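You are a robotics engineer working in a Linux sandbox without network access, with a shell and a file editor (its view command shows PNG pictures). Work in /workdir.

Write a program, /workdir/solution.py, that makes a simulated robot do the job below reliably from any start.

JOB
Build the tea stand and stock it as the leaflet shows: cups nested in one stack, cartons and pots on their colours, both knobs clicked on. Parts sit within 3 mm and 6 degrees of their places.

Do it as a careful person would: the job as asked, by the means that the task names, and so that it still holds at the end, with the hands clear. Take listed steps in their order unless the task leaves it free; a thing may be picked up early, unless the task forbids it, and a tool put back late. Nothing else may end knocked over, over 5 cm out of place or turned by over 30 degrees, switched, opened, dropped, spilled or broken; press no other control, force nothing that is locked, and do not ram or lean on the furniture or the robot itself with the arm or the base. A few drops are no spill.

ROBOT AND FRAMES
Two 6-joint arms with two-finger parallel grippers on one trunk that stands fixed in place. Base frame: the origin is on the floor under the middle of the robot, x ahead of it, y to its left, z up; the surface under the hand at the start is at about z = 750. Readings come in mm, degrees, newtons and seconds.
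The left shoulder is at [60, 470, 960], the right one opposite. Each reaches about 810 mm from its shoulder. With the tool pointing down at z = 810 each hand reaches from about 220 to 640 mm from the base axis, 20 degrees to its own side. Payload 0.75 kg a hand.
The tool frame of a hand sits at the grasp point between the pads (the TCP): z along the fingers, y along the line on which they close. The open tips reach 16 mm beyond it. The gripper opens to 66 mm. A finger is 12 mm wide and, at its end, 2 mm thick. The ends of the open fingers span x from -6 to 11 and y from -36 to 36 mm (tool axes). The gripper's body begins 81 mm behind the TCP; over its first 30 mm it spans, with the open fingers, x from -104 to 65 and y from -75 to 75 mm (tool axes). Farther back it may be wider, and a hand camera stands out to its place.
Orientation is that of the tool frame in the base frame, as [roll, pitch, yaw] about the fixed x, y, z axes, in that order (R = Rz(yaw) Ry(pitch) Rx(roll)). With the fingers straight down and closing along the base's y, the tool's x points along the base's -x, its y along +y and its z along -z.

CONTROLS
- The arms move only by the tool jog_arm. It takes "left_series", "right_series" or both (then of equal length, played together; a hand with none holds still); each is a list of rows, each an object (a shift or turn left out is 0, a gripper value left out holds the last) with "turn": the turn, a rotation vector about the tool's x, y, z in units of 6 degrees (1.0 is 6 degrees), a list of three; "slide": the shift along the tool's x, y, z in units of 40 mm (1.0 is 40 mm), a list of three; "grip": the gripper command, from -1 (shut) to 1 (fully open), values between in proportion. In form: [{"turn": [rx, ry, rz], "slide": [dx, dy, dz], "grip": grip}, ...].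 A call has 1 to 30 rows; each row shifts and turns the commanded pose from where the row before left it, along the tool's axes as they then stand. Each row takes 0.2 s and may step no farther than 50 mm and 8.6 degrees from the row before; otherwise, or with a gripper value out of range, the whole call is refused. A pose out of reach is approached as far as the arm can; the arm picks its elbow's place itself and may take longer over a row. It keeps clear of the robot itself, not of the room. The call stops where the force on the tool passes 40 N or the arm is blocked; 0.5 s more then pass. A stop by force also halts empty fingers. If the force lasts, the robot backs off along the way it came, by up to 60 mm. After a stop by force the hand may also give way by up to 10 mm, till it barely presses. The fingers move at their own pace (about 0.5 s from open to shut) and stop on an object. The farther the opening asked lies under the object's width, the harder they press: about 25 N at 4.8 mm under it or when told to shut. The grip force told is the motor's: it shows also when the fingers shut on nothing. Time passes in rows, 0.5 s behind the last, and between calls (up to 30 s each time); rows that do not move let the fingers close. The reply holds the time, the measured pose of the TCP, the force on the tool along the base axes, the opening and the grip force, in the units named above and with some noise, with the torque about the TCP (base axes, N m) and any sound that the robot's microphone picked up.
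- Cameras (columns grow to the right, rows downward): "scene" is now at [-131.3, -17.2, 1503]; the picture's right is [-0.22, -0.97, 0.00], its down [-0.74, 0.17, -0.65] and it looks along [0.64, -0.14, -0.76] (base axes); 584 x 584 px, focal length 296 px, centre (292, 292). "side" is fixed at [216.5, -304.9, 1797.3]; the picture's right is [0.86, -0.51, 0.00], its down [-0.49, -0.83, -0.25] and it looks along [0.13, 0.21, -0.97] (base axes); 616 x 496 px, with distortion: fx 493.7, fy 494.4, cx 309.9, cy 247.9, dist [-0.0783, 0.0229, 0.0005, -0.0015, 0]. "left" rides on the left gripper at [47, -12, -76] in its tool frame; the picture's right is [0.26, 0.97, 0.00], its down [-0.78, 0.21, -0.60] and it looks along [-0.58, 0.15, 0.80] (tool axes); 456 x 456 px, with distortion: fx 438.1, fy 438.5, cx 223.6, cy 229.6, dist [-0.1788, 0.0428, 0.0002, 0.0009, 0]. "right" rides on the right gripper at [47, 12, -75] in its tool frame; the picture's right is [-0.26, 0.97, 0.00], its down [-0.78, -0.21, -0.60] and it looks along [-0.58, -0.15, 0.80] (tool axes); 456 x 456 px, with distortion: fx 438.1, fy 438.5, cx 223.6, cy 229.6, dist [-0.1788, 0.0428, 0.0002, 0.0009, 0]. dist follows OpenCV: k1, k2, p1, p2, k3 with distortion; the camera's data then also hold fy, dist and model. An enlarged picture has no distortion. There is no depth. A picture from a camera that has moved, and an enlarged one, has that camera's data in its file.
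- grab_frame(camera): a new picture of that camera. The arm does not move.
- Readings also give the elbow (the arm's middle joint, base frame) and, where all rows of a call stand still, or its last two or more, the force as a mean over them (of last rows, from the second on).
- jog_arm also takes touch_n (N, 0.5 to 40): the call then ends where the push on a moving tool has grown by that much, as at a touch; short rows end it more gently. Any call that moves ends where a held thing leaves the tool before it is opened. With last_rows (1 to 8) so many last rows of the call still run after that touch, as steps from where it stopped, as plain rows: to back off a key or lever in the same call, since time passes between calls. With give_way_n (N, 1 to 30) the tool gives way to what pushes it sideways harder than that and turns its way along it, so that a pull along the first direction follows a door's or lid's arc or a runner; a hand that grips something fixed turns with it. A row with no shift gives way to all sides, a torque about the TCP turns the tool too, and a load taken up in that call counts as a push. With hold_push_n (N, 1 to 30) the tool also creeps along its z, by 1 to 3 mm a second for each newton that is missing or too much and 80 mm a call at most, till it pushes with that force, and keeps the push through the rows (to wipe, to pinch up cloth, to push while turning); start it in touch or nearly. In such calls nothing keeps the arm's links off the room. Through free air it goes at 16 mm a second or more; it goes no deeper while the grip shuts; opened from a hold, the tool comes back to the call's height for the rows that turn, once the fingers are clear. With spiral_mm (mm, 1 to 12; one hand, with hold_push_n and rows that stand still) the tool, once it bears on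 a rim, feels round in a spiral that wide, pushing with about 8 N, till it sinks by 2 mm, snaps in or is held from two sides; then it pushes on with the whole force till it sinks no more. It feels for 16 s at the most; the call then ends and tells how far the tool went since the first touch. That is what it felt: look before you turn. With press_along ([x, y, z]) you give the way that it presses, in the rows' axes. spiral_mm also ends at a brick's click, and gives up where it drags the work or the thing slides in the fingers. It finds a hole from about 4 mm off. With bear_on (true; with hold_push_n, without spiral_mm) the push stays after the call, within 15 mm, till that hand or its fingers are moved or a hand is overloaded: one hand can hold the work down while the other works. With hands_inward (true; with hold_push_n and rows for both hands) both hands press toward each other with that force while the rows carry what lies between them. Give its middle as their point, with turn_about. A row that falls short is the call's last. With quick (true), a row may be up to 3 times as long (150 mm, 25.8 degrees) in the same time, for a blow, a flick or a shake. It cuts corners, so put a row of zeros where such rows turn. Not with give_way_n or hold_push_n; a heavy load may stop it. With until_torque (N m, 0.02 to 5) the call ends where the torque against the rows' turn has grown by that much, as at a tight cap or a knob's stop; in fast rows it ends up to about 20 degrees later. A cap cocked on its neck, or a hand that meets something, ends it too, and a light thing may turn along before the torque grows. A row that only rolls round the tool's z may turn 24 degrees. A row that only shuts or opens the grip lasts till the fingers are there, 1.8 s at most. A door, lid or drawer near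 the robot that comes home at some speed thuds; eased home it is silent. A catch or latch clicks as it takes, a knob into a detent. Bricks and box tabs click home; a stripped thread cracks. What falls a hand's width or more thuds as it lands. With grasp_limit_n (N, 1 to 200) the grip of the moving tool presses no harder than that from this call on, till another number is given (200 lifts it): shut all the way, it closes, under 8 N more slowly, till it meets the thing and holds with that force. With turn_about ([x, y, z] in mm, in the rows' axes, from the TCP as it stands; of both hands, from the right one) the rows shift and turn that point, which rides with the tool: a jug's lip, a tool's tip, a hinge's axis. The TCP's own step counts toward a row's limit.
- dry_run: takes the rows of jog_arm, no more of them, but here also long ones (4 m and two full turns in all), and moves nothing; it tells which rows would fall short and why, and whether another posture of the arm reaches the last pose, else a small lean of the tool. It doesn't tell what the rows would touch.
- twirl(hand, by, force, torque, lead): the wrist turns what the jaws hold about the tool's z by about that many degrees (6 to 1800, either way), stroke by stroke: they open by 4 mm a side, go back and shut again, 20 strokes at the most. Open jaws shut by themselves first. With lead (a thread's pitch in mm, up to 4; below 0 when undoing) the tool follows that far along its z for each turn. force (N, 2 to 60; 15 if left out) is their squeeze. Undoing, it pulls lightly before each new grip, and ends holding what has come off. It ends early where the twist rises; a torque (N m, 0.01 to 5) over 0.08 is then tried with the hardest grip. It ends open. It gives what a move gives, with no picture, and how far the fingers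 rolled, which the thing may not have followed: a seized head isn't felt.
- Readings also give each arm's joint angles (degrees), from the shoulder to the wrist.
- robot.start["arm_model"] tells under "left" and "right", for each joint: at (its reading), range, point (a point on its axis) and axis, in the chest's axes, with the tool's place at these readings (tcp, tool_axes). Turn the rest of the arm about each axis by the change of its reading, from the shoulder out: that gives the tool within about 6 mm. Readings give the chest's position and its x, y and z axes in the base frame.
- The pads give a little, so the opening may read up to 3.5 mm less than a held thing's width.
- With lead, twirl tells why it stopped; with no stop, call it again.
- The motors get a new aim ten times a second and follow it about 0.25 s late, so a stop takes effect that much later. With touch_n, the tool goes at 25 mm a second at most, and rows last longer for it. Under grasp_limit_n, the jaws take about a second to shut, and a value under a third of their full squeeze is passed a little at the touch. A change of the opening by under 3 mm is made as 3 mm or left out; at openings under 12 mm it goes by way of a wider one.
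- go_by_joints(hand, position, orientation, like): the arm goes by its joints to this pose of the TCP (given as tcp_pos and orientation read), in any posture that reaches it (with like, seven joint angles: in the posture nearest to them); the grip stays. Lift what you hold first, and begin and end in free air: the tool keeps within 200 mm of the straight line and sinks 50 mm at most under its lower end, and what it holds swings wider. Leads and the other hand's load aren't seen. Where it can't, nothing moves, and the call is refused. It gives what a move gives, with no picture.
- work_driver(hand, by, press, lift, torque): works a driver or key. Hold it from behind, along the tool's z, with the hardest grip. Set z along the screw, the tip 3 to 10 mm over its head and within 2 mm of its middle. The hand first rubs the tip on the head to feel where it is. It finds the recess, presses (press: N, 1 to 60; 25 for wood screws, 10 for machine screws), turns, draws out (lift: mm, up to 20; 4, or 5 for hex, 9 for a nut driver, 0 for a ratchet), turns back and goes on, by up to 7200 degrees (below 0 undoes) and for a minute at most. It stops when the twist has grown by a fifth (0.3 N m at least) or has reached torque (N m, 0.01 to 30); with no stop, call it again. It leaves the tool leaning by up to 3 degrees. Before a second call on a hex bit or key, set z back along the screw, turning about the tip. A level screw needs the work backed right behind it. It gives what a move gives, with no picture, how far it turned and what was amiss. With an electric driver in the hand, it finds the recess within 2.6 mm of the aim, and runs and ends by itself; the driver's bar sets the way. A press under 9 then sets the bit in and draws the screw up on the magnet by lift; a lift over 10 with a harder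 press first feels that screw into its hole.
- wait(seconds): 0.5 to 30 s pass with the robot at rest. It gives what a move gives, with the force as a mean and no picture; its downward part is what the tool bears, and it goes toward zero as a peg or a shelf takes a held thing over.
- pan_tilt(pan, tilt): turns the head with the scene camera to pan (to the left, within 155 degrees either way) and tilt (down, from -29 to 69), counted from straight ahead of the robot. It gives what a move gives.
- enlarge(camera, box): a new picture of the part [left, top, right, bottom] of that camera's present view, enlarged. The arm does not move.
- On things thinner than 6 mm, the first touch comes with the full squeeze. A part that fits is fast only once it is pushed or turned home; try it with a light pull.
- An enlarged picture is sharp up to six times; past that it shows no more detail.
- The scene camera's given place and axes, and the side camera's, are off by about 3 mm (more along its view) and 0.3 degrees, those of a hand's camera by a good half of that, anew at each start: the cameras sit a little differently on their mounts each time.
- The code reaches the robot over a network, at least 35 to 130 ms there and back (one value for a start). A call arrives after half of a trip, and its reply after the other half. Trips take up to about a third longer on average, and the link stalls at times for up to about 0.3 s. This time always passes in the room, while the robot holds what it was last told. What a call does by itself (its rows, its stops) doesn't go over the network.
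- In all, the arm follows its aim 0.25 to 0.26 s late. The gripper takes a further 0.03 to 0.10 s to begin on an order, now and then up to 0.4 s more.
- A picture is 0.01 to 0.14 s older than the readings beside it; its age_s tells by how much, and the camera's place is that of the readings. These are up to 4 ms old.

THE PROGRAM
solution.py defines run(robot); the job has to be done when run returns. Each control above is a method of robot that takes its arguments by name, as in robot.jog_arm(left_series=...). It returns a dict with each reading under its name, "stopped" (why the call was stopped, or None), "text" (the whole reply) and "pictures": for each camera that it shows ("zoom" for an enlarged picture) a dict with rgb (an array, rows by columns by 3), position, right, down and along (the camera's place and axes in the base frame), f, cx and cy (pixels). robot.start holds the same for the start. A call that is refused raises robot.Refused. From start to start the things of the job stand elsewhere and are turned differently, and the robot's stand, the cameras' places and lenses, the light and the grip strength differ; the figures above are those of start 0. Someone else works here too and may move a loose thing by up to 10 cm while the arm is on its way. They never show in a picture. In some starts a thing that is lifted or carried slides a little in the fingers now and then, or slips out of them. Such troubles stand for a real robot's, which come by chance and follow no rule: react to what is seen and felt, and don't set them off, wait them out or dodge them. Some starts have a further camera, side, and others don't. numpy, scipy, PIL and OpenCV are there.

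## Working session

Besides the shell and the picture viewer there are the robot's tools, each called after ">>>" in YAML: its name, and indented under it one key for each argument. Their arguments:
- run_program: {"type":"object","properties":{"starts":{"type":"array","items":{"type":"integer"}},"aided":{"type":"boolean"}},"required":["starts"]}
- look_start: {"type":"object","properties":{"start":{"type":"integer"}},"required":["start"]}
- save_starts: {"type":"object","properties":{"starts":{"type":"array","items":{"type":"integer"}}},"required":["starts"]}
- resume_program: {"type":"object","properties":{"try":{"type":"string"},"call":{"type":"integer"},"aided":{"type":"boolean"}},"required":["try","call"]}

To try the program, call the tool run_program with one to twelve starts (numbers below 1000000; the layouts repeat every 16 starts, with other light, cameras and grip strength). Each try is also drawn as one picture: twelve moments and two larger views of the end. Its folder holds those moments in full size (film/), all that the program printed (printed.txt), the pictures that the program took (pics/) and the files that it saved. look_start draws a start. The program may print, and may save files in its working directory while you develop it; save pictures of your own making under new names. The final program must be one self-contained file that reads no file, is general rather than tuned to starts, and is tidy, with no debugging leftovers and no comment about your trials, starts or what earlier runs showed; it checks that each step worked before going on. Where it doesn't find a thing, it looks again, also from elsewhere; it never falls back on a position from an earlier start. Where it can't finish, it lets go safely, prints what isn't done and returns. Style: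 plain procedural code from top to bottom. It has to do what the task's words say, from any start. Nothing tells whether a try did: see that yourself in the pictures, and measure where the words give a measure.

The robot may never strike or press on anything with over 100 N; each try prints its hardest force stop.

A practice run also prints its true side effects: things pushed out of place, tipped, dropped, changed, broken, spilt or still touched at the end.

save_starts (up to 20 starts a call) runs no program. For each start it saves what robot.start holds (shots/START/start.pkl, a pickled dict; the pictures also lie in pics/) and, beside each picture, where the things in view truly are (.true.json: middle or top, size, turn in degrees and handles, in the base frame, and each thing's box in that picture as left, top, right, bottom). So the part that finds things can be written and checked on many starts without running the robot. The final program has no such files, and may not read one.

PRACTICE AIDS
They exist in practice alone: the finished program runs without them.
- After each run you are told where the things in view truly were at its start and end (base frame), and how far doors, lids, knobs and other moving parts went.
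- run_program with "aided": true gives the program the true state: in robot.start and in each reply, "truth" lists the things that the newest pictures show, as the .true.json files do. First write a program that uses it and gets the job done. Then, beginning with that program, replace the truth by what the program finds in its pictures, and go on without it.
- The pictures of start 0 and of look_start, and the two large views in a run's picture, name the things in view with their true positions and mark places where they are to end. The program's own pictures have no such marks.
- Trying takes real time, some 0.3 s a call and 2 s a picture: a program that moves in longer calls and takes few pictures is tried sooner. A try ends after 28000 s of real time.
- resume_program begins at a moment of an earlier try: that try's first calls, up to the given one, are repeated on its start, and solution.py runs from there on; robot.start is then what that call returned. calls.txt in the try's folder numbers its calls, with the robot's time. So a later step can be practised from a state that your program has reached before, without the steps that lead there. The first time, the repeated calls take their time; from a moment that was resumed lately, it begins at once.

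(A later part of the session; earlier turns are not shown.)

View /workdir/tmp/a.jpg

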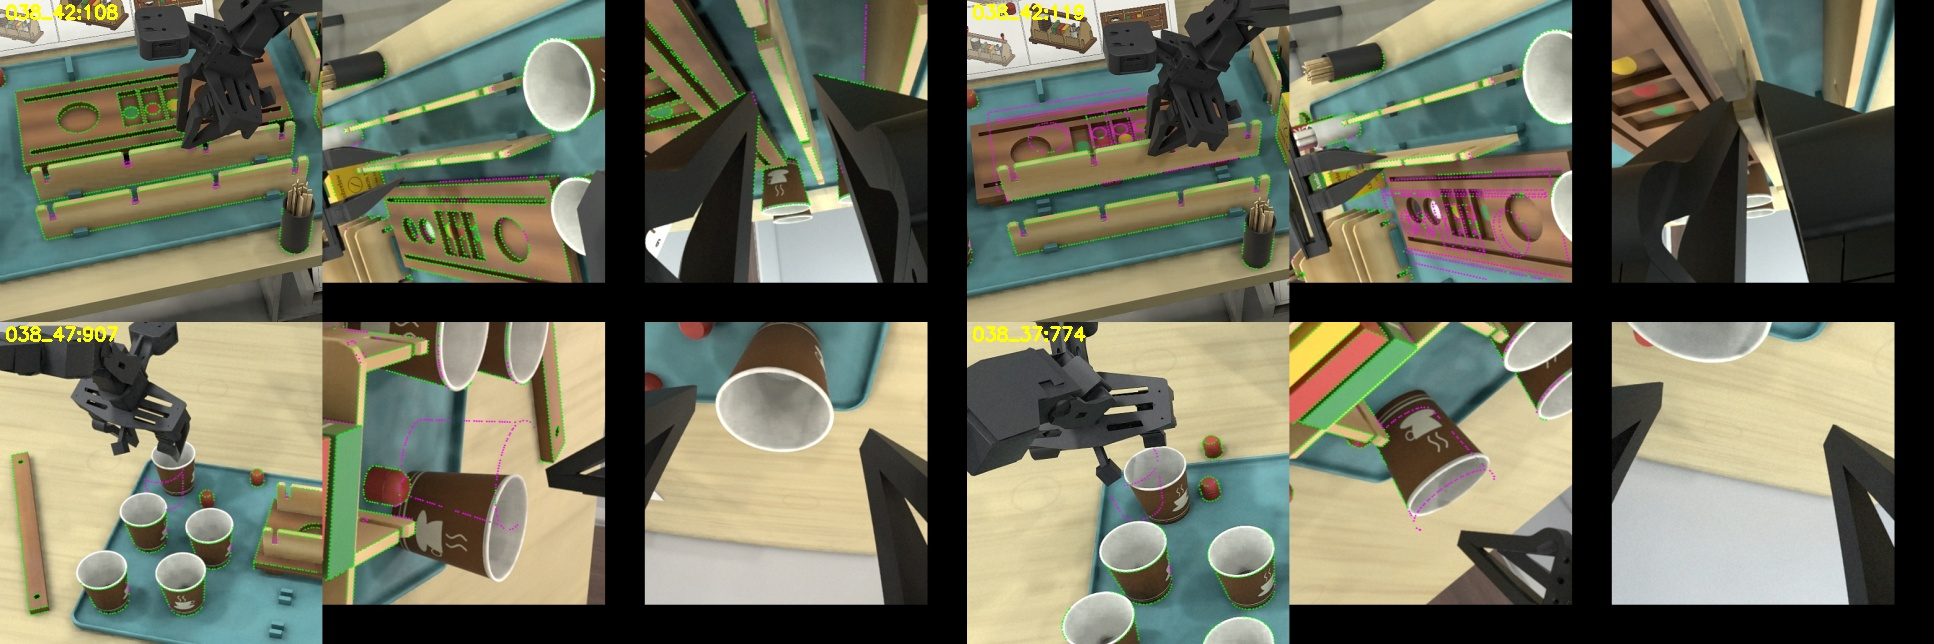

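```bash
cd /workdir; wc src/*.py; cat src/00_head.py src/10_geometry.py src/20_parts.py
```

```text
    42    463   2729 src/00_head.py
   217   1225   9534 src/10_geometry.py
   116   1028   6784 src/20_parts.py
   317   2086  16062 src/30_vision.py
   152    912   7495 src/40_arm.py
   131    873   6777 src/45_path.py
   272   1707  13761 src/50_look.py
   149   1209   8483 src/60_plan.py
   303   1861  14281 src/70_handle.py
   241   1198  10061 src/80_job.py
    58    177   2606 src/base0.py
    40     86   2599 src/e1.py
    17     48   1006 src/e10.py
    20     64   1308 src/e11.py
    39     96   2361 src/e12.py
    19     50    968 src/e13.py
    33     86   1947 src/e14.py
    14     50    874 src/e15.py
    23     92   1356 src/e16.py
    15     40    599 src/e17.py
    23     66    810 src/e18.py
    47    146   2862 src/e2.py
    29     64   1645 src/e3.py
    15     41    758 src/e4.py
    37     86   2099 src/e5.py
    21     56   1221 src/e6.py
    31     85   2138 src/e7.py
    23     70    825 src/e8.py
    24     68   1279 src/e9.py
   118    477   7482 src/wrap.py
  2586  14510 132710 total
"""Builds the tea stand of the leaflet and stocks it."""
import itertools

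import cv2
import numpy as np
from numpy.linalg import norm
from scipy.spatial import ConvexHull

EDGE_STEP = 1.5          # mm between the points that stand for an edge
ROUND_EDGE = 500         # edges numbered from here on are outlines of round faces
DARK = 6.0               # added to pixel values before their logarithm is taken
SHADE = 0.65             # the share of a change in brightness that is put down to light and shade
SEEN = 0.3               # the share of its edges by which a thing counts as seen
CELL = 4                 # pixels along the side of a cell in the search for things
UP = np.array([0.0, 0.0, 1.0])
SAG = 3.0                # mm that the tool hangs below its aim
TOOL_PLAY = np.array([0.35, 0.35, 0.35, 0.1, 0.1, 0.1])       # what the arm's model leaves unexplained
LOW_JOINTS = np.array([-160, -85, 19, -165, 14, -166])
HIGH_JOINTS = np.array([160, 78, 150, 165, 120, 166])
RELIEF_CORNER, RELIEF_PITCH, RELIEF_CELLS = np.array([100.0, -800.0]), 1.5, (600, 1068)
MARGINS = np.array([1.5, 4.5, 9.0, 18.0])
SAFE_HEIGHT = 25.0       # mm that the hand and its load keep above all things on their way
PAD = np.array([2.5, 0.0, 8.0])                        # the middle of the pads' ends, in the tool's axes
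HOVER = 26.0             # mm above the first touch from which the hand comes down
RELEASE = 10.0           # mm by which the fingers open to let go
SLACK_UP, SLACK_DOWN = -8.0, 4.5       # mm that the tool stays above its aim after rising and after sinking
DRAG = 3.4               # N that friction adds to the upward force on a sinking tool, till that is measured
FRICTION = np.array([0, 1.0, 0.85, 0, 0.25, 0])       # degrees that a joint's aim turns back before the joint follows
AGILITY = np.array([0.002, 0.1, 0.002, 1, 1, 1])      # how readily each joint takes on a fine correction
PECKS = ((0, 0), (0, 0), (0, 0.9), (0.9, -0.5), (-0.9, -0.5), (0, -1.7), (1.5, 0.9), (-1.5, 0.9))       # mm aside, try by try
STIFFNESS = np.array([80, 80, 80, 10, 10, 10])       # N m for each radian by which a joint is off its aim
CUP_GRIP = 54.5          # mm of opening that holds a cup lightly
CUP_WIDTH = 57.6         # mm of opening below which a cup turns oval
EDGE_PLAY = {"black": 0.5, "white": 0.2, "cup": 0.25, "knob": 0.2, "green": 0.2, "red": 0.2, "yellow": 0.2}     # mm; else 0.1
SURVEY_LOOKS = (((250, -120, 400), (80, 0, 20)), ((100, -260, 350), (40, -70, 20)), ((330, -60, 420), (260, -30, 0)))

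STATE = {"covariance": np.zeros((0, 0)), "snaps": 0}     # also the robot, its last reply and the scene camera
FRAMES = []                                  # every pose that is estimated
ARMS = {}
THINGS = {}


# ---------------------------------------------------------------- poses (4 x 4 matrices; mm and degrees)

def pose(position=(0, 0, 0), rotation=None):
    T = np.eye(4)
    T[:3, 3] = position
    if rotation is not None:
        T[:3, :3] = rotation
    return T


def turn(vector):
    """Rotation matrix of a rotation vector."""
    return cv2.Rodrigues(np.radians(np.asarray(vector, float)))[0]


def turn_vector(R):
    sine = np.array([R[2, 1] - R[1, 2], R[0, 2] - R[2, 0], R[1, 0] - R[0, 1]]) / 2
    size, cosine = norm(sine), (np.trace(R) - 1) / 2
    if size < 1e-4:
        return np.degrees(sine if cosine > 0 else cv2.Rodrigues(np.ascontiguousarray(R))[0].ravel())
    return np.degrees(sine / size * np.arctan2(size, cosine))


def step(change):
    """Pose of six numbers: a shift and a rotation vector."""
    return pose(change[:3], turn(change[3:]))


def difference(A, B):
    """The six numbers that lead from pose A to pose B, in A's axes."""
    D = inverse(A) @ B
    return np.r_[D[:3, 3], turn_vector(D[:3, :3])]


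def inverse(T):
    return pose(-T[:3, :3].T @ T[:3, 3], T[:3, :3].T)


def apply(T, points):
    return np.asarray(points, float) @ T[:3, :3].T + T[:3, 3]


def flat(x, y, z, yaw=0.0):
    return pose((x, y, z), turn((0, 0, yaw)))


def shifted(T, by):
    return pose(T[:3, 3] + by, T[:3, :3])


def unit(v):
    v = np.asarray(v, float)
    return v / np.maximum(norm(v, axis=-1, keepdims=True), 1e-12)


def yaw_of(T):
    return np.degrees(np.arctan2(T[1, 0], T[0, 0]))


def tilt_of(T):
    return np.degrees(np.arccos(np.clip(T[2, 2], -1, 1)))


def nearest_rotation(axes):
    u, _, v = np.linalg.svd(np.array(axes, float).T)
    return u @ v


def tool_pose(position, along, x_toward):
    z = unit(along)
    x = unit(np.asarray(x_toward, float) - z * np.dot(x_toward, z))
    return pose(position, np.c_[x, np.cross(z, x), z])


# ---------------------------------------------------------------- convex solids, from which all shapes are made

def hull(corners, colour=None, lines=(), holes=()):
    """A convex solid. One without a colour only hides what is behind it."""
    corners = np.asarray(corners, float)
    planes = np.unique(np.round(ConvexHull(corners).equations, 5), axis=0)
    return dict(normals=planes[:, :3], offsets=-planes[:, 3], cone=None, corners=corners,
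                colour=colour, shading=0.38, lines=list(lines), rings=[], holes=list(holes))


def prism(outline, y0, y1, colour=None, holes=()):
    """A convex outline in x and z, drawn out along y."""
    front, back = ([(x, y, z) for x, z in outline] for y in (y0, y1))
    lines = list(zip(front, back)) + [(side[i - 1], side[i]) for side in (front, back) for i in range(len(side))]
    return hull(front + back, colour, lines, holes)


def block(x, y, z, colour=None, holes=()):
    return prism([(x[0], z[0]), (x[1], z[0]), (x[1], z[1]), (x[0], z[1])], y[0], y[1], colour, holes)


def drum(x, y, z, radii, colour=None, holes=(), shading=0.38):
    """An upright cylinder or cone, with one radius for each of its two heights."""
    slope = (radii[1] - radii[0]) / (z[1] - z[0])
    corners = [(x + r * np.cos(a), y + r * np.sin(a), h) for r, h in zip(radii, z) for a in np.arange(12) * np.pi / 6]
    return dict(normals=np.array([[0, 0, -1.0], [0, 0, 1.0]]), offsets=np.array([-z[0], z[1]], float),
                cone=(x, y, radii[0] - slope * z[0], slope), corners=np.array(corners), colour=colour, shading=shading,
                lines=[], rings=[(x, y, h, r) for h, r in zip(z, radii)], holes=list(holes))


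def shape(solids):
    """Several solids as one body, with points along all their edges."""
    points, tangents, edges = [np.zeros((0, 3))], [np.zeros((0, 3))], [np.zeros(0, int)]
    for piece in [p for s in solids for p in [s] + s["holes"] if p["colour"] is not None]:
        for a, b in piece["lines"]:
            span = np.subtract(b, a)
            count = int(norm(span) / EDGE_STEP)
            if count > 1:
                points.append(a + np.outer((np.arange(count) + 0.5) / count, span))
                tangents.append(np.tile(unit(span), (count, 1)))
                edges.append(np.full(count, len(edges)))
        for x, y, z, r in piece["rings"]:
            a = np.linspace(0, 2 * np.pi, 4 * int(np.pi * r / EDGE_STEP / 2), endpoint=False)
            points.append(np.c_[x + r * np.cos(a), y + r * np.sin(a), z + 0 * a])
            tangents.append(np.c_[-np.sin(a), np.cos(a), 0 * a])
            edges.append(np.full(len(a), len(edges)))
    corners = np.vstack([s["corners"] for s in solids])
    low, high = corners.min(0), corners.max(0)
    return dict(solids=solids, points=np.vstack(points), tangents=np.vstack(tangents), edges=np.concatenate(edges),
                corners=corners, low=low, high=high, middle=(low + high) / 2, radius=norm(high - low) / 2 + 2, stretch=np.ones(3))


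def crossing(solid, origin, rays):
    """Where rays enter and leave a convex solid, and by which faces (-1: the round one)."""
    rate = solid["normals"] @ rays.T
    rate[rate == 0] = 1e-12
    t = (solid["offsets"] - solid["normals"] @ origin)[:, None] / rate
    entering, leaving = np.where(rate < 0, t, -np.inf), np.where(rate > 0, t, np.inf)
    face_in, face_out = entering.argmax(0), leaving.argmin(0)
    t_in, t_out = entering.max(0), leaving.min(0)
    if solid["cone"]:
        x, y, radius, slope = solid["cone"]
        start = np.array([origin[0] - x, origin[1] - y, radius + slope * origin[2]])
        way, sign = rays * (1, 1, slope), np.array([1, 1, -1])
        a, b, c = way ** 2 @ sign + 1e-12, way @ (start * sign), start ** 2 @ sign
        root = np.sqrt(np.maximum(b * b - a * c, 0))
        first, second = (-b - root) / a, (-b + root) / a
        first = np.where((a < 0) & (way[:, 2] < 0), -np.inf, np.where(b * b < a * c, np.inf, first))
        second = np.where((a < 0) & (way[:, 2] > 0), np.inf, second)
        face_in, face_out = np.where(first > t_in, -1, face_in), np.where(second < t_out, -1, face_out)
        t_in, t_out = np.maximum(t_in, first), np.minimum(t_out, second)
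    return t_in, t_out, face_in, face_out


def face_normals(solid, faces, points):
    normals = solid["normals"][faces]
    if solid["cone"]:
        x, y, _, slope = solid["cone"]
        around = unit(np.c_[unit(points[:, :2] - (x, y)), np.full(len(points), -slope)])
        normals = np.where(faces[:, None] < 0, around, normals)
    return normals


def cast(bodies, origin, rays):
    """Distance, body and expected log colour that each unit ray meets. Bodies are (shape, pose) pairs."""
    depth, owner = np.full(len(rays), 1e5), np.full(len(rays), -1)
    colour = np.full((len(rays), 3), np.nan)
    for index, (body, T) in enumerate(bodies):
        centre = apply(T, body["middle"]) - origin
        near = np.flatnonzero(centre @ centre - (rays @ centre) ** 2 < body["radius"] ** 2)
        if not len(near):
            continue
        start, ways = (v @ T[:3, :3] / body["stretch"] for v in (origin - T[:3, 3], rays[near]))
        for solid in body["solids"]:
            t, t_out, face, _ = crossing(solid, start, ways)
            hit = np.flatnonzero((t < t_out) & (t > 0) & (t < depth[near]))
            if not len(hit):
                continue
            t, t_out, way = t[hit], t_out[hit], ways[hit]
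            normal = face_normals(solid, face[hit], start + t[:, None] * way)
            paint = np.tile(np.array(solid["colour"] or (np.nan,) * 3, float), (len(hit), 1))
            for hole in solid["holes"]:
                h_in, h_out, _, h_face = crossing(hole, start, way)
                inside = np.flatnonzero((h_in < t + 0.02) & (t < h_out))
                if len(inside):
                    t[inside] = h_out[inside]
                    normal[inside] = -face_normals(hole, h_face[inside], start + t[inside, None] * way[inside])
                    paint[inside] = hole["colour"] or np.nan
            seen = (t < t_out - 0.02) & (t < depth[near[hit]])
            where = near[hit[seen]]
            depth[where], owner[where] = t[seen], index
            colour[where] = np.log(paint[seen] * (1 + solid["shading"] * (normal[seen] @ T[2, :3] - 1))[:, None] + DARK)
    return depth, owner, colour


def distance_to(body, T, points):
    """How far the points are from a body, at least; below zero inside. Holes count as filled."""
    local = (points - T[:3, 3]) @ T[:3, :3]
    best = np.full(len(points), np.inf)
    for solid in body["solids"]:
        beyond = (solid["normals"] @ local.T - solid["offsets"][:, None]).max(0)
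        if solid["cone"]:
            x, y, radius, slope = solid["cone"]
            beyond = np.maximum(beyond, np.hypot(local[:, 0] - x, local[:, 1] - y) - radius - slope * local[:, 2])
        best = np.minimum(best, beyond)
    return best



def skin(body, pitch=6.0):
    """Points all over the surface of a body, by which it is tested against others."""
    if "skin" not in body:
        points = []
        for solid in body["solids"]:
            for a, b, c in solid["corners"][ConvexHull(solid["corners"]).simplices]:
                count = int(max(norm(b - a), norm(c - a), norm(c - b)) / (0.6 * pitch)) + 1
                u, v = np.array(np.triu_indices(count + 1)) / count
                points.append(a + np.outer(u, b - a) + np.outer(1 - v, c - a))
        points = np.vstack(points)
        first = np.unique(np.round(points / pitch), axis=0, return_index=True)[1]
        body["skin"] = np.vstack([body["corners"], points[first]])
    return body["skin"]

# ---------------------------------------------------------------- the kit (origin at the foot, x along the long side)

WALNUT, BIRCH, TEAL, OAK = (74, 51, 35), (106, 90, 58), (38, 59, 60), (101, 93, 69)
GROOVE, RECESS, CUP_BROWN, CUP_WHITE, FINGER_GREY = (32, 20, 12), (53, 37, 26), (54, 38, 23), (135, 135, 128), (17, 17, 18)
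PAINT = {"green": (37, 82, 47), "red": (98, 38, 33), "yellow": (127, 105, 29), "white": (120, 122, 120), "black": (22, 25, 27)}
TRAY_Z, TABLE_Z = 755.0, 750.0
DECK, GROOVE_DEPTH, RECESS_DEPTH = 26.0, 8.0, 8.0
WALL_Y, DIVIDER_X, PANEL_X, CUP_X = 42.0, 45.0, 135.0, -90.0
CUP_PITCH = 13.3
CARTONS, POTS, PLATES = ("green", "red", "yellow"), ("white", "black"), ("divider", "panel")
POCKET_X = {"green": -27.0, "red": 0.0, "yellow": 27.0, "white": 69.6, "black": 110.6}


def base_shape():
    floor = DECK - RECESS_DEPTH
    holes = [block((-150.5, 150.5), (y - 3.25, y + 3.25), (DECK - GROOVE_DEPTH, DECK), GROOVE) for y in (-WALL_Y, WALL_Y)]
    holes.append(drum(CUP_X, 0, (floor, DECK), (24.75, 24.75), RECESS))
    marks = []
    for colour, x in POCKET_X.items():
        if colour in POTS:
            holes.append(drum(x, 0, (floor, DECK), (17.75, 17.75), RECESS))
        else:
            holes.append(block((x - 11.75, x + 11.75), (-28.75, 28.75), (floor, DECK), RECESS))
        radius = 12 if colour in POTS else 9
        marks.append(drum(x, 0, (floor, floor + 0.3), (radius, radius), PAINT[colour]))
    return shape([block((-160, 160), (-60, 60), (12, DECK), WALNUT, holes), block((-158, 158), (-56, 56), (0, 12))] + marks)


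def wall_shape():
    ends = [-150] + [x + side * 3.3 for x in (-PANEL_X, -DIVIDER_X, DIVIDER_X, PANEL_X) for side in (-1, 1)] + [150]
    teeth = [prism([(a, 36), (b, 36), (b, 54), (b - 2, 56), (a + 2, 56), (a, 54)], -3, 3, BIRCH)
             for a, b in zip(ends[::2], ends[1::2])]
    return shape([block((-150, 150), (-3, 3), (0, 36), BIRCH)] + teeth)


def cross_plate(half_outline, more=()):
    """A plate with two slots from below, which straddle the long walls."""
    outline = half_outline + [(-x, z) for x, z in half_outline[::-1]]
    ends = [-58, -WALL_Y - 3.3, -WALL_Y + 3.3, WALL_Y - 3.3, WALL_Y + 3.3, 58]
    legs = [prism([(a + 1.5, 0), (b - 1.5, 0), (b, 1.5), (b, 24.5), (a, 24.5), (a, 1.5)], -3, 3, BIRCH)
            for a, b in zip(ends[::2], ends[1::2])]
    return shape([prism([(-58, 24.5), (58, 24.5)] + outline, -3, 3, BIRCH)] + legs + list(more))


def tray_shape():
    """The tray with its holders, the table and the leaflet, seen from where the base lies when it is delivered."""
    solids = [block((-368, 368), (-185, 125), (-5, 0), TEAL), block((-650, 650), (-215, 520), (-30, -5), OAK)]
    solids += [block((x - 8, x + 8), (y - 8.5, y + 8.5), (0, 10)) for x in (-110, 110) for y in (-93, -146)]
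    solids += [block((x - 9.5, x + 9.5), (21, 81), (0, 12)) for x in (205, 245, 285, 325)]
    solids += [block((x - 4, x + 4), (88, 118), (0, 16)) for x in (-90, 90)]
    solids += [block((x - 4, x + 4), (-190, 130), (-5, 5)) for x in (-368, 368)]
    solids += [block((-372, 372), (y - 4, y + 4), (-5, 5)) for y in (-186, 126)]
    solids.append(hull([(x, y, z) for x in (-245, 195) for y, z in ((195, -5), (400, -5), (335, 265))]))
    for solid in solids:
        solid["lines"] = []
    return shape(solids)


SHAPES = {
    "base": base_shape(),
    "wall": wall_shape(),
    "tray": tray_shape(),
    "divider": cross_plate([(58, 60), (52, 66)]),
    "panel": cross_plate([(58, 60), (20, 131), (14, 135)], [drum(0, 0, (135, 157), (3, 3), WALNUT)]),
    "rail": shape([block((-155, 155), (-12, 12), (0, 10), WALNUT,
                         [drum(x, 0, (0, 10), (4, 4), GROOVE) for x in (-PANEL_X, PANEL_X)])]),
    "cup": shape([drum(0, 0, (0, 60), (22.5, 29.6), CUP_BROWN, [drum(0, 0, (4, 60), (22.5, 28.9))]),
                  drum(0, 0, (60, 61.8), (30.7, 30.7), CUP_WHITE, [drum(0, 0, (60, 61.8), (28.9, 28.9))], shading=0)]),
    "knob": shape([drum(0, 0, (0, 15.5), (9.9, 9.9), PAINT["red"]), drum(0, 0, (15.5, 20), (9.9, 7), PAINT["red"], shading=0.75)]),
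}
for name in CARTONS:
    SHAPES[name] = shape([block((-28, 28), (-11, 11), (0, 78), PAINT[name])])
for name in POTS:
    radius = 16.6 if name == "black" else 17       # the black one mirrors its surroundings along its outline
    SHAPES[name] = shape([drum(0, 0, (0, 70), (radius, radius), PAINT[name], [drum(0, 0, (3, 70), (15.3, 15.3))]),
                          drum(0, 0, (70, 100), (13.5, 16))])
for name, body in SHAPES.items():
    body["round"] = name in ("cup", "knob") + POTS
    body["height"] = 70 if name in POTS else body["high"][2]
    body["colours"] = [solid["colour"] for solid in body["solids"] if solid["colour"]]
SHAPES["black"]["colours"] += [(22, 33, 33), (62, 50, 32)]       # the tray mirrored in it, and its stirrers

# Each part by name, with its kind and, if it comes in a holder, its place on the tray.
PARTS = [("base", "base", None), ("near wall", "wall", flat(0, -145.7, 0)), ("far wall", "wall", flat(0, -92.8, 0)),
         ("first divider", "divider", flat(205.5, 51.1, 0, 90)), ("second divider", "divider", flat(245.5, 51.1, 0, 90)),
         ("first panel", "panel", flat(285.5, 51.1, 0, 90)), ("second panel", "panel", flat(325.5, 51.1, 0, 90)),
         ("rail", "rail", flat(0, 103, 16))]
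PARTS += [(colour + " carton", colour, None) for colour in CARTONS]
PARTS += [("cup %d" % number, "cup", None) for number in range(1, 6)]
PARTS += [(colour + " pot", colour, None) for colour in POTS]
PARTS += [("knob %d" % number, "knob", None) for number in (1, 2)]


def finger_shape(side):
    """A finger, from its inner face at the tip. Only the edges that the hand's camera sees are marked."""
    def section(z, x, y):
        return [(a, side * b, z) for a in x for b in y]

    tip, waist = section(15.27, (-1.67, 8.08), (0, 2.5)), section(-20.7, (-14.47, 15.42), (3.53, 17.68))
    lines = [(tip[0], waist[0]), (tip[3], waist[3]), (tip[0], tip[2])]
    return shape([hull(tip + waist, FINGER_GREY, lines),
                  hull(waist + section(-60, (-28, 29), (5, 30)) + section(-75, (-20, 20), (5, 28)))])


def palm_shape(side):
    """The gripper behind its fingers, with the cameras on it and the wrist."""
    rail = [(x, y, z) for z in (-72, -103) for sx in (-1, 1) for sy in (-1, 1) for x, y in ((33 * sx, 45 * sy), (20 * sx, 76 * sy))]
    return shape([hull(rail), block((33, 68), sorted((-side * 2, -side * 22)), (-100, -74)),
                  block((-107, -33), (-26, 26), (-140, -92)), block((-33, 33), (-33, 33), (-225, -103))])


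FINGER_SHAPES = [finger_shape(side) for side in (1, -1)]
FOREARM = shape([block((-25, 25), (-48, 48), (-70, 22)), block((-26, 26), (-30, 30), (-320, -70))])
UPPER_ARM = shape([block((-70, 35), (-55, 55), (-40, 330))])
```

```bash
cd /workdir; cat src/60_plan.py src/40_arm.py
```

```text
# ---------------------------------------------------------------- grasps
# A spot is where the middle of the pads lies on a thing: x, y, z, the turn and the roll of the line on which the
# fingers close, the width that they meet, and how little that hold is liked.

def spots_of(kind):
    if kind == "wall":
        return [(x, 0, 42, 0, 0, 6, (x / 70) ** 2) for x in (0, -22, 22, -68, 68, -95, 95, -115, 115)]
    if kind == "divider":
        return [(x, 0, z, 0, 0, 6, (x / 70) ** 2 + cost) for x in (0, -16, 16, -32, 32, -45, 45) for z, cost in ((50, 0), (57, 0.5))]
    if kind == "panel":
        places = ((0, 118), (12, 116), (23, 98), (34, 78), (44, 58))
        return [(side * x, 0, z, 0, 0, 6, (x / 70) ** 2) for x, z in places for side in (1, -1) if x or side > 0]
    if kind == "rail":
        holds = ((0, 10.5, 0), (-11, 8, 0.4), (11, 8, 0.4), (-22, 7, 1), (22, 7, 1), (-30, 7, 1.8), (30, 7, 1.8))
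        return [(side * x, 0, z, 0, roll, 24 + abs(roll) / 15, (x / 45) ** 2 + cost) for roll, z, cost in holds
                for x in (0, 20, 40, 55, 70, 110, 125, 140) for side in (1, -1) if x or side > 0]
    if kind in CARTONS:
        spots = [(0, y, z, 90, 0, 56, abs(y) / 15 + cost) for y in (0, -4, 4) for z, cost in ((63, 0), (69, 0.3), (73, 1))]
        return spots + [(x, 0, 63, 0, 0, 22, (x / 30) ** 2) for x in (0, -14, 14)]
    if kind in POTS:
        return [(0, 0, 56, 0, 0, 34, 0), (0, 0, 63, 0, 0, 34, 0.4)]
    return [(0, 0, 58, 0, 0, 58, 0)] if kind == "cup" else [(0, 0, 13, 0, 0, 20, 0)]


def grasps_of(kind):
    """All poses of the tool, in a thing's axes, that take it with the palm clear of it."""
    body = SHAPES[kind]
    if "grasps" not in body:
        body["grasps"] = []
        palms = np.vstack([skin(arm["palm"]["shape"])[::3] for arm in ARMS.values()])
        for (x, y, z, yaw, roll, width, cost), lean in itertools.product(spots_of(kind), np.arange(-67.5, 68, 7.5)):
            T = flat(x, y, z, yaw) @ pose(rotation=turn((roll, 0, 0)) @ turn((0, lean + 180, 0))) @ pose(-PAD)
            if distance_to(body, np.eye(4), apply(T, palms)).min() > 8:
                depth = body["high"][2] - apply(T, finger_points(width))[:, 2].min()
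                body["grasps"].append(dict(T=T, roll=roll, width=width, opening=min(width + (12 if roll else 18), 66), depth=depth,
                                           cost=cost + 0.6 * (lean / 60) ** 2 + (kind == "cup" and abs(lean) < 20)))
    return body["grasps"]


def twins(thing, T):
    """The poses in which a thing looks the same as in T."""
    return np.array([T @ flat(0, 0, 0, yaw) for yaw in range(0, 360, 15 if thing["shape"]["round"] else 180)])


# ---------------------------------------------------------------- choosing arms and grasps
# A site is one end of a transfer for one arm: it knows the tool's poses for each grasp and each twin of the thing's pose.

def entry_height(thing, T, land):
    """How far above its place a thing is clear of all that stands near."""
    return 10 - min(height_over(land, apply(T, skin(thing["shape"])))[2], 0)


def site(arm, thing, T, land, grasps, taking):
    places = twins(thing, T)
    poses = places[None] @ np.array([grasp["T"] for grasp in grasps])[:, None]
    if not taking:      # a rolled hand's lower finger meets the table before the thing does
        poses[..., 2, 3] += [[abs(grasp["roll"]) / 2] for grasp in grasps]
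    above = poses.copy()
    above[..., 2, 3] += HOVER + (np.array([[grasp["depth"]] for grasp in grasps]) if taking else entry_height(thing, T, land) - 10)
    q = joints_for(arm, poses)
    bounds = strain(arm, q) + strain(arm, joints_for(arm, above)) + 0.2 * (q[..., 3] / 150) ** 2 + 0.2 * (q[..., 5] / 150) ** 2
    for failed in thing["failed"] if taking else ():
        bounds += 1.5 * np.exp(5 * (np.einsum("gtij,ij->gt", poses[..., :3, :3], failed) - 3))
    return dict(arm=arm, land=land, grasps=grasps, places=places, poses=poses, q=q, bounds=bounds, taking=taking, rated={})


def rate(end, index):
    """The cost of a grasp at a site, with the room that it leaves, and the twin pose for which that holds."""
    if index not in end["rated"]:
        grasp, best = end["grasps"][index], (np.inf, None)
        fingers = finger_points(grasp["opening"] if end["taking"] else min(grasp["width"] + RELEASE, 66))
        for twin in np.argsort(end["bounds"][index]):
            if end["bounds"][index, twin] >= best[0]:
                break
            finger_room = room(end["land"], apply(end["poses"][index, twin], fingers))
            arm_room = room(end["land"], arm_points(end["arm"], end["q"][index, twin])) if finger_room > 1 else 0
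            if arm_room > 4:
                cost = end["bounds"][index, twin] + 3 / finger_room + 12 / arm_room - 15 / MARGINS[-1]
                best = min(best, (cost, end["places"][twin]), key=lambda item: item[0])
        end["rated"][index] = best
    return end["rated"][index]


def best_grasps(ends, count=1, limit=np.inf):
    """The best grasps that serve at all these sites, as (cost, index) pairs."""
    grasps = ends[0]["grasps"]
    bounds = np.array([grasp["cost"] for grasp in grasps]) + sum(end["bounds"].min(1) for end in ends)
    found = []
    for index in np.argsort(bounds):
        if bounds[index] >= (found[-1][0] if len(found) == count else limit):
            break
        cost = grasps[index]["cost"]
        for end in ends:
            cost = cost + rate(end, index)[0] if cost < limit else np.inf
        if cost < limit:
            found = sorted(found + [(cost, index)])[:count]
    return found


def transfer(cost, source, target, index):
    return dict(cost=cost, arm=source["arm"], grasp=source["grasps"][index], start=rate(source, index)[1], end=rate(target, index)[1])


def free_places(thing, land):
    """Poses on the tray or the table in which a thing would stand well apart from all others."""
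    tray, places = where(THINGS["tray"]), []
    if thing["kind"] in PLATES:
        holders = [tray @ flat(x, y, 0) for x in (-110, 110) for y in (-145.7, -92.8)]
        return [T for T in holders if height_over(land, apply(T, skin(thing["shape"])))[2] > -10.5]
    foot = skin(thing["shape"])[skin(thing["shape"])[:, 2] < 12]
    for x, y, yaw in itertools.product(range(-540, 541, 45), range(-160, 121, 40), (0,) if thing["shape"]["round"] else range(0, 180, 30)):
        local = flat(x, y, 0 if abs(x) < 372 else TABLE_Z - TRAY_Z, yaw)
        points = apply(local, foot)
        if abs(points[:, 0]).max() < 600 and points[:, 1].min() > -205 and height_over(land, apply(tray, points))[-1] > -1:
            places.append(tray @ local)
    return places


def plan_relay(thing, sources, targets, land):
    """The first of two transfers, by way of a free place, or None."""
    firsts, seconds = ([(end, best_grasps([end], 14)) for end in ends] for ends in (sources, targets))
    found = []
    for T in free_places(thing, land):
        halves = [[(end, [index for _, index in good], np.array([cost for cost, _ in good]),
                    site(end["arm"], thing, T, land, [end["grasps"][index] for _, index in good], not end["taking"]))
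                   for end, good in ends if good] for ends in (firsts, seconds)]
        if all(halves):
            found.append((sum(min((costs + stop["bounds"].min(1)).min() for _, _, costs, stop in half) for half in halves), halves))
    best = dict(cost=np.inf)
    for bound, halves in sorted(found, key=lambda item: item[0])[:40]:
        if bound < best["cost"]:
            first, second = (min(((cost + rate(stop, k)[0], end, indices[k], rate(stop, k)[1]) for end, indices, costs, stop in half
                                  for k, cost in enumerate(costs)), key=lambda item: item[0]) for half in halves)
            if first[0] + second[0] < best["cost"]:
                _, end, index, place = first
                best = dict(cost=first[0] + second[0], arm=end["arm"], grasp=end["grasps"][index], start=rate(end, index)[1], end=place)
    return best if "arm" in best else None


def sites_for(thing, goal):
    land, grasps = relief(without=thing), grasps_of(thing["kind"])
    return land, *([site(arm, thing, T, land, grasps, T is not goal) for arm in ARMS.values()] for T in (where(thing), goal))


def plan_direct(sources, targets):
    found = [transfer(cost, *ends, index) for ends in zip(sources, targets) for cost, index in best_grasps(ends)]
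    return min(found, key=lambda plan: plan["cost"], default=None)


# ---------------------------------------------------------------- the arms' build
# Joint angles here: heading, lean of the upper arm, bend of the elbow, forearm roll, wrist bend, tool roll.
# The readings are off by what the frames stand, flange (the joints' zeros), tool and camera come to hold.

def set_up_arm(start, hand):
    model = start["arm_model"][hand]
    chest = pose(start["chest position"], nearest_rotation(start["chest axes"]))
    shoulder, elbow, wrist = np.array(model["point"])[[1, 3, 5]]
    tool = chest @ pose(model["tcp"], nearest_rotation(model["tool_axes"]))
    arm = dict(name=hand, side=1 if hand == "left" else -1, shoulder=pose(apply(chest, shoulder)), aim=tool, reading=tool,
               lengths=(norm(elbow - shoulder), norm(wrist - elbow), norm(model["tcp"] - wrist)), held=None, resting=False,
               drag=DRAG, level=0.0, mount=inverse(tool) @ stated_pose(start["pictures"][hand]))
    arm["stand"] = frame(arm["shoulder"], None, (5, 5, 2, 0.4, 0.4, 0.2))
    arm["flange"] = frame(np.eye(4), arm["stand"], (0.8, 0.8, 0.6, 2.2, 2.2, 2.2))
    arm["tool"] = frame(np.eye(4), arm["flange"], TOOL_PLAY)
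    arm["camera"] = frame(arm["mount"], arm["tool"], (2.7, 2.7, 2.7, 0.2, 0.2, 0.2))
    arm["grip"] = frame(np.eye(4), arm["tool"], np.ones(6))
    arm["fingers"] = [frame(np.eye(4), arm["tool"], shape=s, play=0.05) for s in FINGER_SHAPES]
    arm["palm"] = frame(np.eye(4), arm["tool"], shape=palm_shape(arm["side"]))
    arm["limbs"] = [frame(np.eye(4), arm["stand"], shape=s) for s in (UPPER_ARM, FOREARM)]
    ARMS[hand] = arm


def other(arm):
    return ARMS["right" if arm["name"] == "left" else "left"]


def links(arm, q):
    """Poses of upper arm, forearm, wrist housing, wrist and tool about the shoulder; each has its z along the link."""
    upper_length, fore_length, hand_length = arm["lengths"]
    upper = pose(rotation=turn((0, 0, q[0])) @ turn((0, q[1], 0)))
    fore = upper @ pose((0, 0, upper_length), turn((0, q[2], 0)))
    housing = fore @ pose((0, 0, fore_length), turn((0, 0, q[3])))
    wrist = housing @ pose(rotation=turn((0, q[4], 0)))
    return upper, fore, housing, wrist, wrist @ pose((0, 0, hand_length), turn((0, 0, q[5])))


def solve_joints(arm, T):
    """Joint angles, elbow up, that put the tool at poses about the shoulder, or as near as the stretched arm gets."""
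    upper, fore, hand = arm["lengths"]
    x, y, z = np.moveaxis(T[..., :3, 3] - hand * T[..., :3, 2], -1, 0)
    reach, heading = np.sqrt(x * x + y * y + z * z), np.arctan2(y, x)
    bend = np.arccos(np.clip((reach ** 2 - upper ** 2 - fore ** 2) / (2 * upper * fore), -1, 1))
    lean = np.arccos(z / reach) - np.arctan2(fore * np.sin(bend), upper + fore * np.cos(bend))
    along = np.stack([np.sin(lean + bend) * np.cos(heading), np.sin(lean + bend) * np.sin(heading), np.cos(lean + bend)], -1)
    level = np.stack([-np.sin(heading), np.cos(heading), 0 * heading], -1)
    R = np.stack([np.cross(level, along), level, along], -2) @ T[..., :3, :3]
    wrist = np.arctan2(R[..., 1, 2], R[..., 0, 2]), np.arccos(np.clip(R[..., 2, 2], -1, 1)), np.arctan2(R[..., 2, 1], -R[..., 2, 0])
    return np.degrees(np.stack([heading, lean, bend, *wrist], -1))


def joints_for(arm, T):
    return solve_joints(arm, inverse(arm["stand"]["T"]) @ T)


def tool_at(arm, q):
    return arm["stand"]["T"] @ links(arm, q)[-1]


def strain(arm, q):
    """How awkward postures are; infinite beyond the joints' ranges."""
    reading = q - arm["flange"]["total"]
    room = np.minimum(reading - LOW_JOINTS, HIGH_JOINTS - reading)
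    return np.where(room.min(-1) < 0, np.inf, (1 - np.minimum(room / 16, 1)) ** 2 @ (1, 1, 3, 1, 2, 1))


def note_reading(arm, reading):
    """Moves the frames of an arm to a new reading of its tool's pose."""
    moved = difference(arm["reading"], reading)
    keep = np.exp(-norm(moved[:3]) / 250 - norm(moved[3:]) / 50 - 0.005)
    arm["tool"]["T"] = step(keep * difference(np.eye(4), arm["tool"]["T"]))
    loosen(arm["tool"], TOOL_PLAY * np.sqrt(1 - keep ** 2), keep)
    arm["reading"] = reading
    arm["q"] = solve_joints(arm, inverse(arm["shoulder"]) @ reading) + arm["flange"]["total"]
    upper, _, housing, _, tool = links(arm, arm["q"])
    gear = [100 * difference(tool, links(arm, arm["q"] + 0.01 * joint)[-1]) for joint in np.eye(6)]
    arm["flange"].update(T=tool, gear=np.transpose(gear))
    arm["limbs"][0]["T"], arm["limbs"][1]["T"] = upper, housing


def note_reply(reply):
    STATE["reply"] = reply
    for line in reply["text"].lower().splitlines():
        if line.strip().startswith("heard"):
            STATE["snaps"] += line.count("snap") + line.count("click") - line.count("pop")
    for hand, arm in ARMS.items():
        roll, pitch, yaw = reply[hand + "_orientation"]
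        note_reading(arm, pose(reply[hand + "_tcp_pos"], turn((0, 0, yaw)) @ turn((0, pitch, 0)) @ turn((roll, 0, 0))))
        arm["opening"], arm["force"] = reply[hand + "_gripper_width"], reply[hand + "_contact_force"][2]
        for finger, side in zip(arm["fingers"], (1, -1)):
            finger["T"] = pose((0, side * arm["opening"] / 2, 0))
        if arm["held"] and arm["held"]["kind"] == "cup":
            arm["held"]["shape"]["stretch"][1] = np.clip(arm["opening"] / CUP_WIDTH, 0.7, 1)


def bodies_of(arm):
    return arm["fingers"] + [arm["palm"]] + arm["limbs"]


# ---------------------------------------------------------------- moving

def push(arm):
    """By how many newtons the tool bears on something; about as many millimetres of its aim make that push."""
    return arm["force"] - arm["drag"]


def slack(arm):
    """How far the tool is above its aim: SLACK_DOWN when it has come down freely, and less while friction holds it."""
    return arm["reading"][2, 3] - arm["aim"][2, 3] - arm["level"]


def jog(arm, aims, stride=30.0, **options):
    """Leads the commanded pose through the aims. Returns why it was stopped, or None."""
    rows, height = [], arm["reading"][2, 3]
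    for A, B in zip([arm["aim"]] + aims, aims):
        shift, spin = B[:3, 3] - A[:3, 3], difference(A, B)[3:]
        count = max(1, int(np.ceil(max(norm(shift), 4.5 * norm(spin)) / stride)))
        for i in range(count):
            axes = A[:3, :3] @ turn(spin * i / count)
            rows.append({"slide": (shift @ axes / count / 40).tolist(), "turn": (spin / count / 6).tolist()})
    arm["aim"] = aims[-1]
    for first in range(0, len(rows), 30):
        reply = STATE["robot"].jog_arm(**{arm["name"] + "_series": rows[first:first + 30]}, **options)
        note_reply(reply)
        if reply["stopped"]:
            arm["aim"] = arm["reading"]
            return reply["stopped"]
    if arm["reading"][2, 3] < height - 4 and -1.2 < push(arm) < 2.5:
        arm["level"] += 0.5 * (slack(arm) - SLACK_DOWN)
        arm["drag"] += 0.04 * push(arm)
    return None


def aim_for(arm, q):
    return arm["shoulder"] @ links(arm, q - arm["flange"]["total"])[-1]


def turn_joints(arm, by, stride=14.0):
    """Moves the aim by as much as turns the joints by these angles."""
    q = solve_joints(arm, inverse(arm["shoulder"]) @ arm["aim"])
    return jog(arm, [arm["shoulder"] @ links(arm, q + by)[-1]], stride)


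def joints_toward(arm, goal):
    return joints_for(arm, goal) - joints_for(arm, where(arm["tool"]))


def set_opening(arm, opening, **options):
    rows = [{"grip": float(np.clip(opening / 33 - 1, -1, 1))}]
    note_reply(STATE["robot"].jog_arm(**{arm["name"] + "_series": rows}, **options))
```

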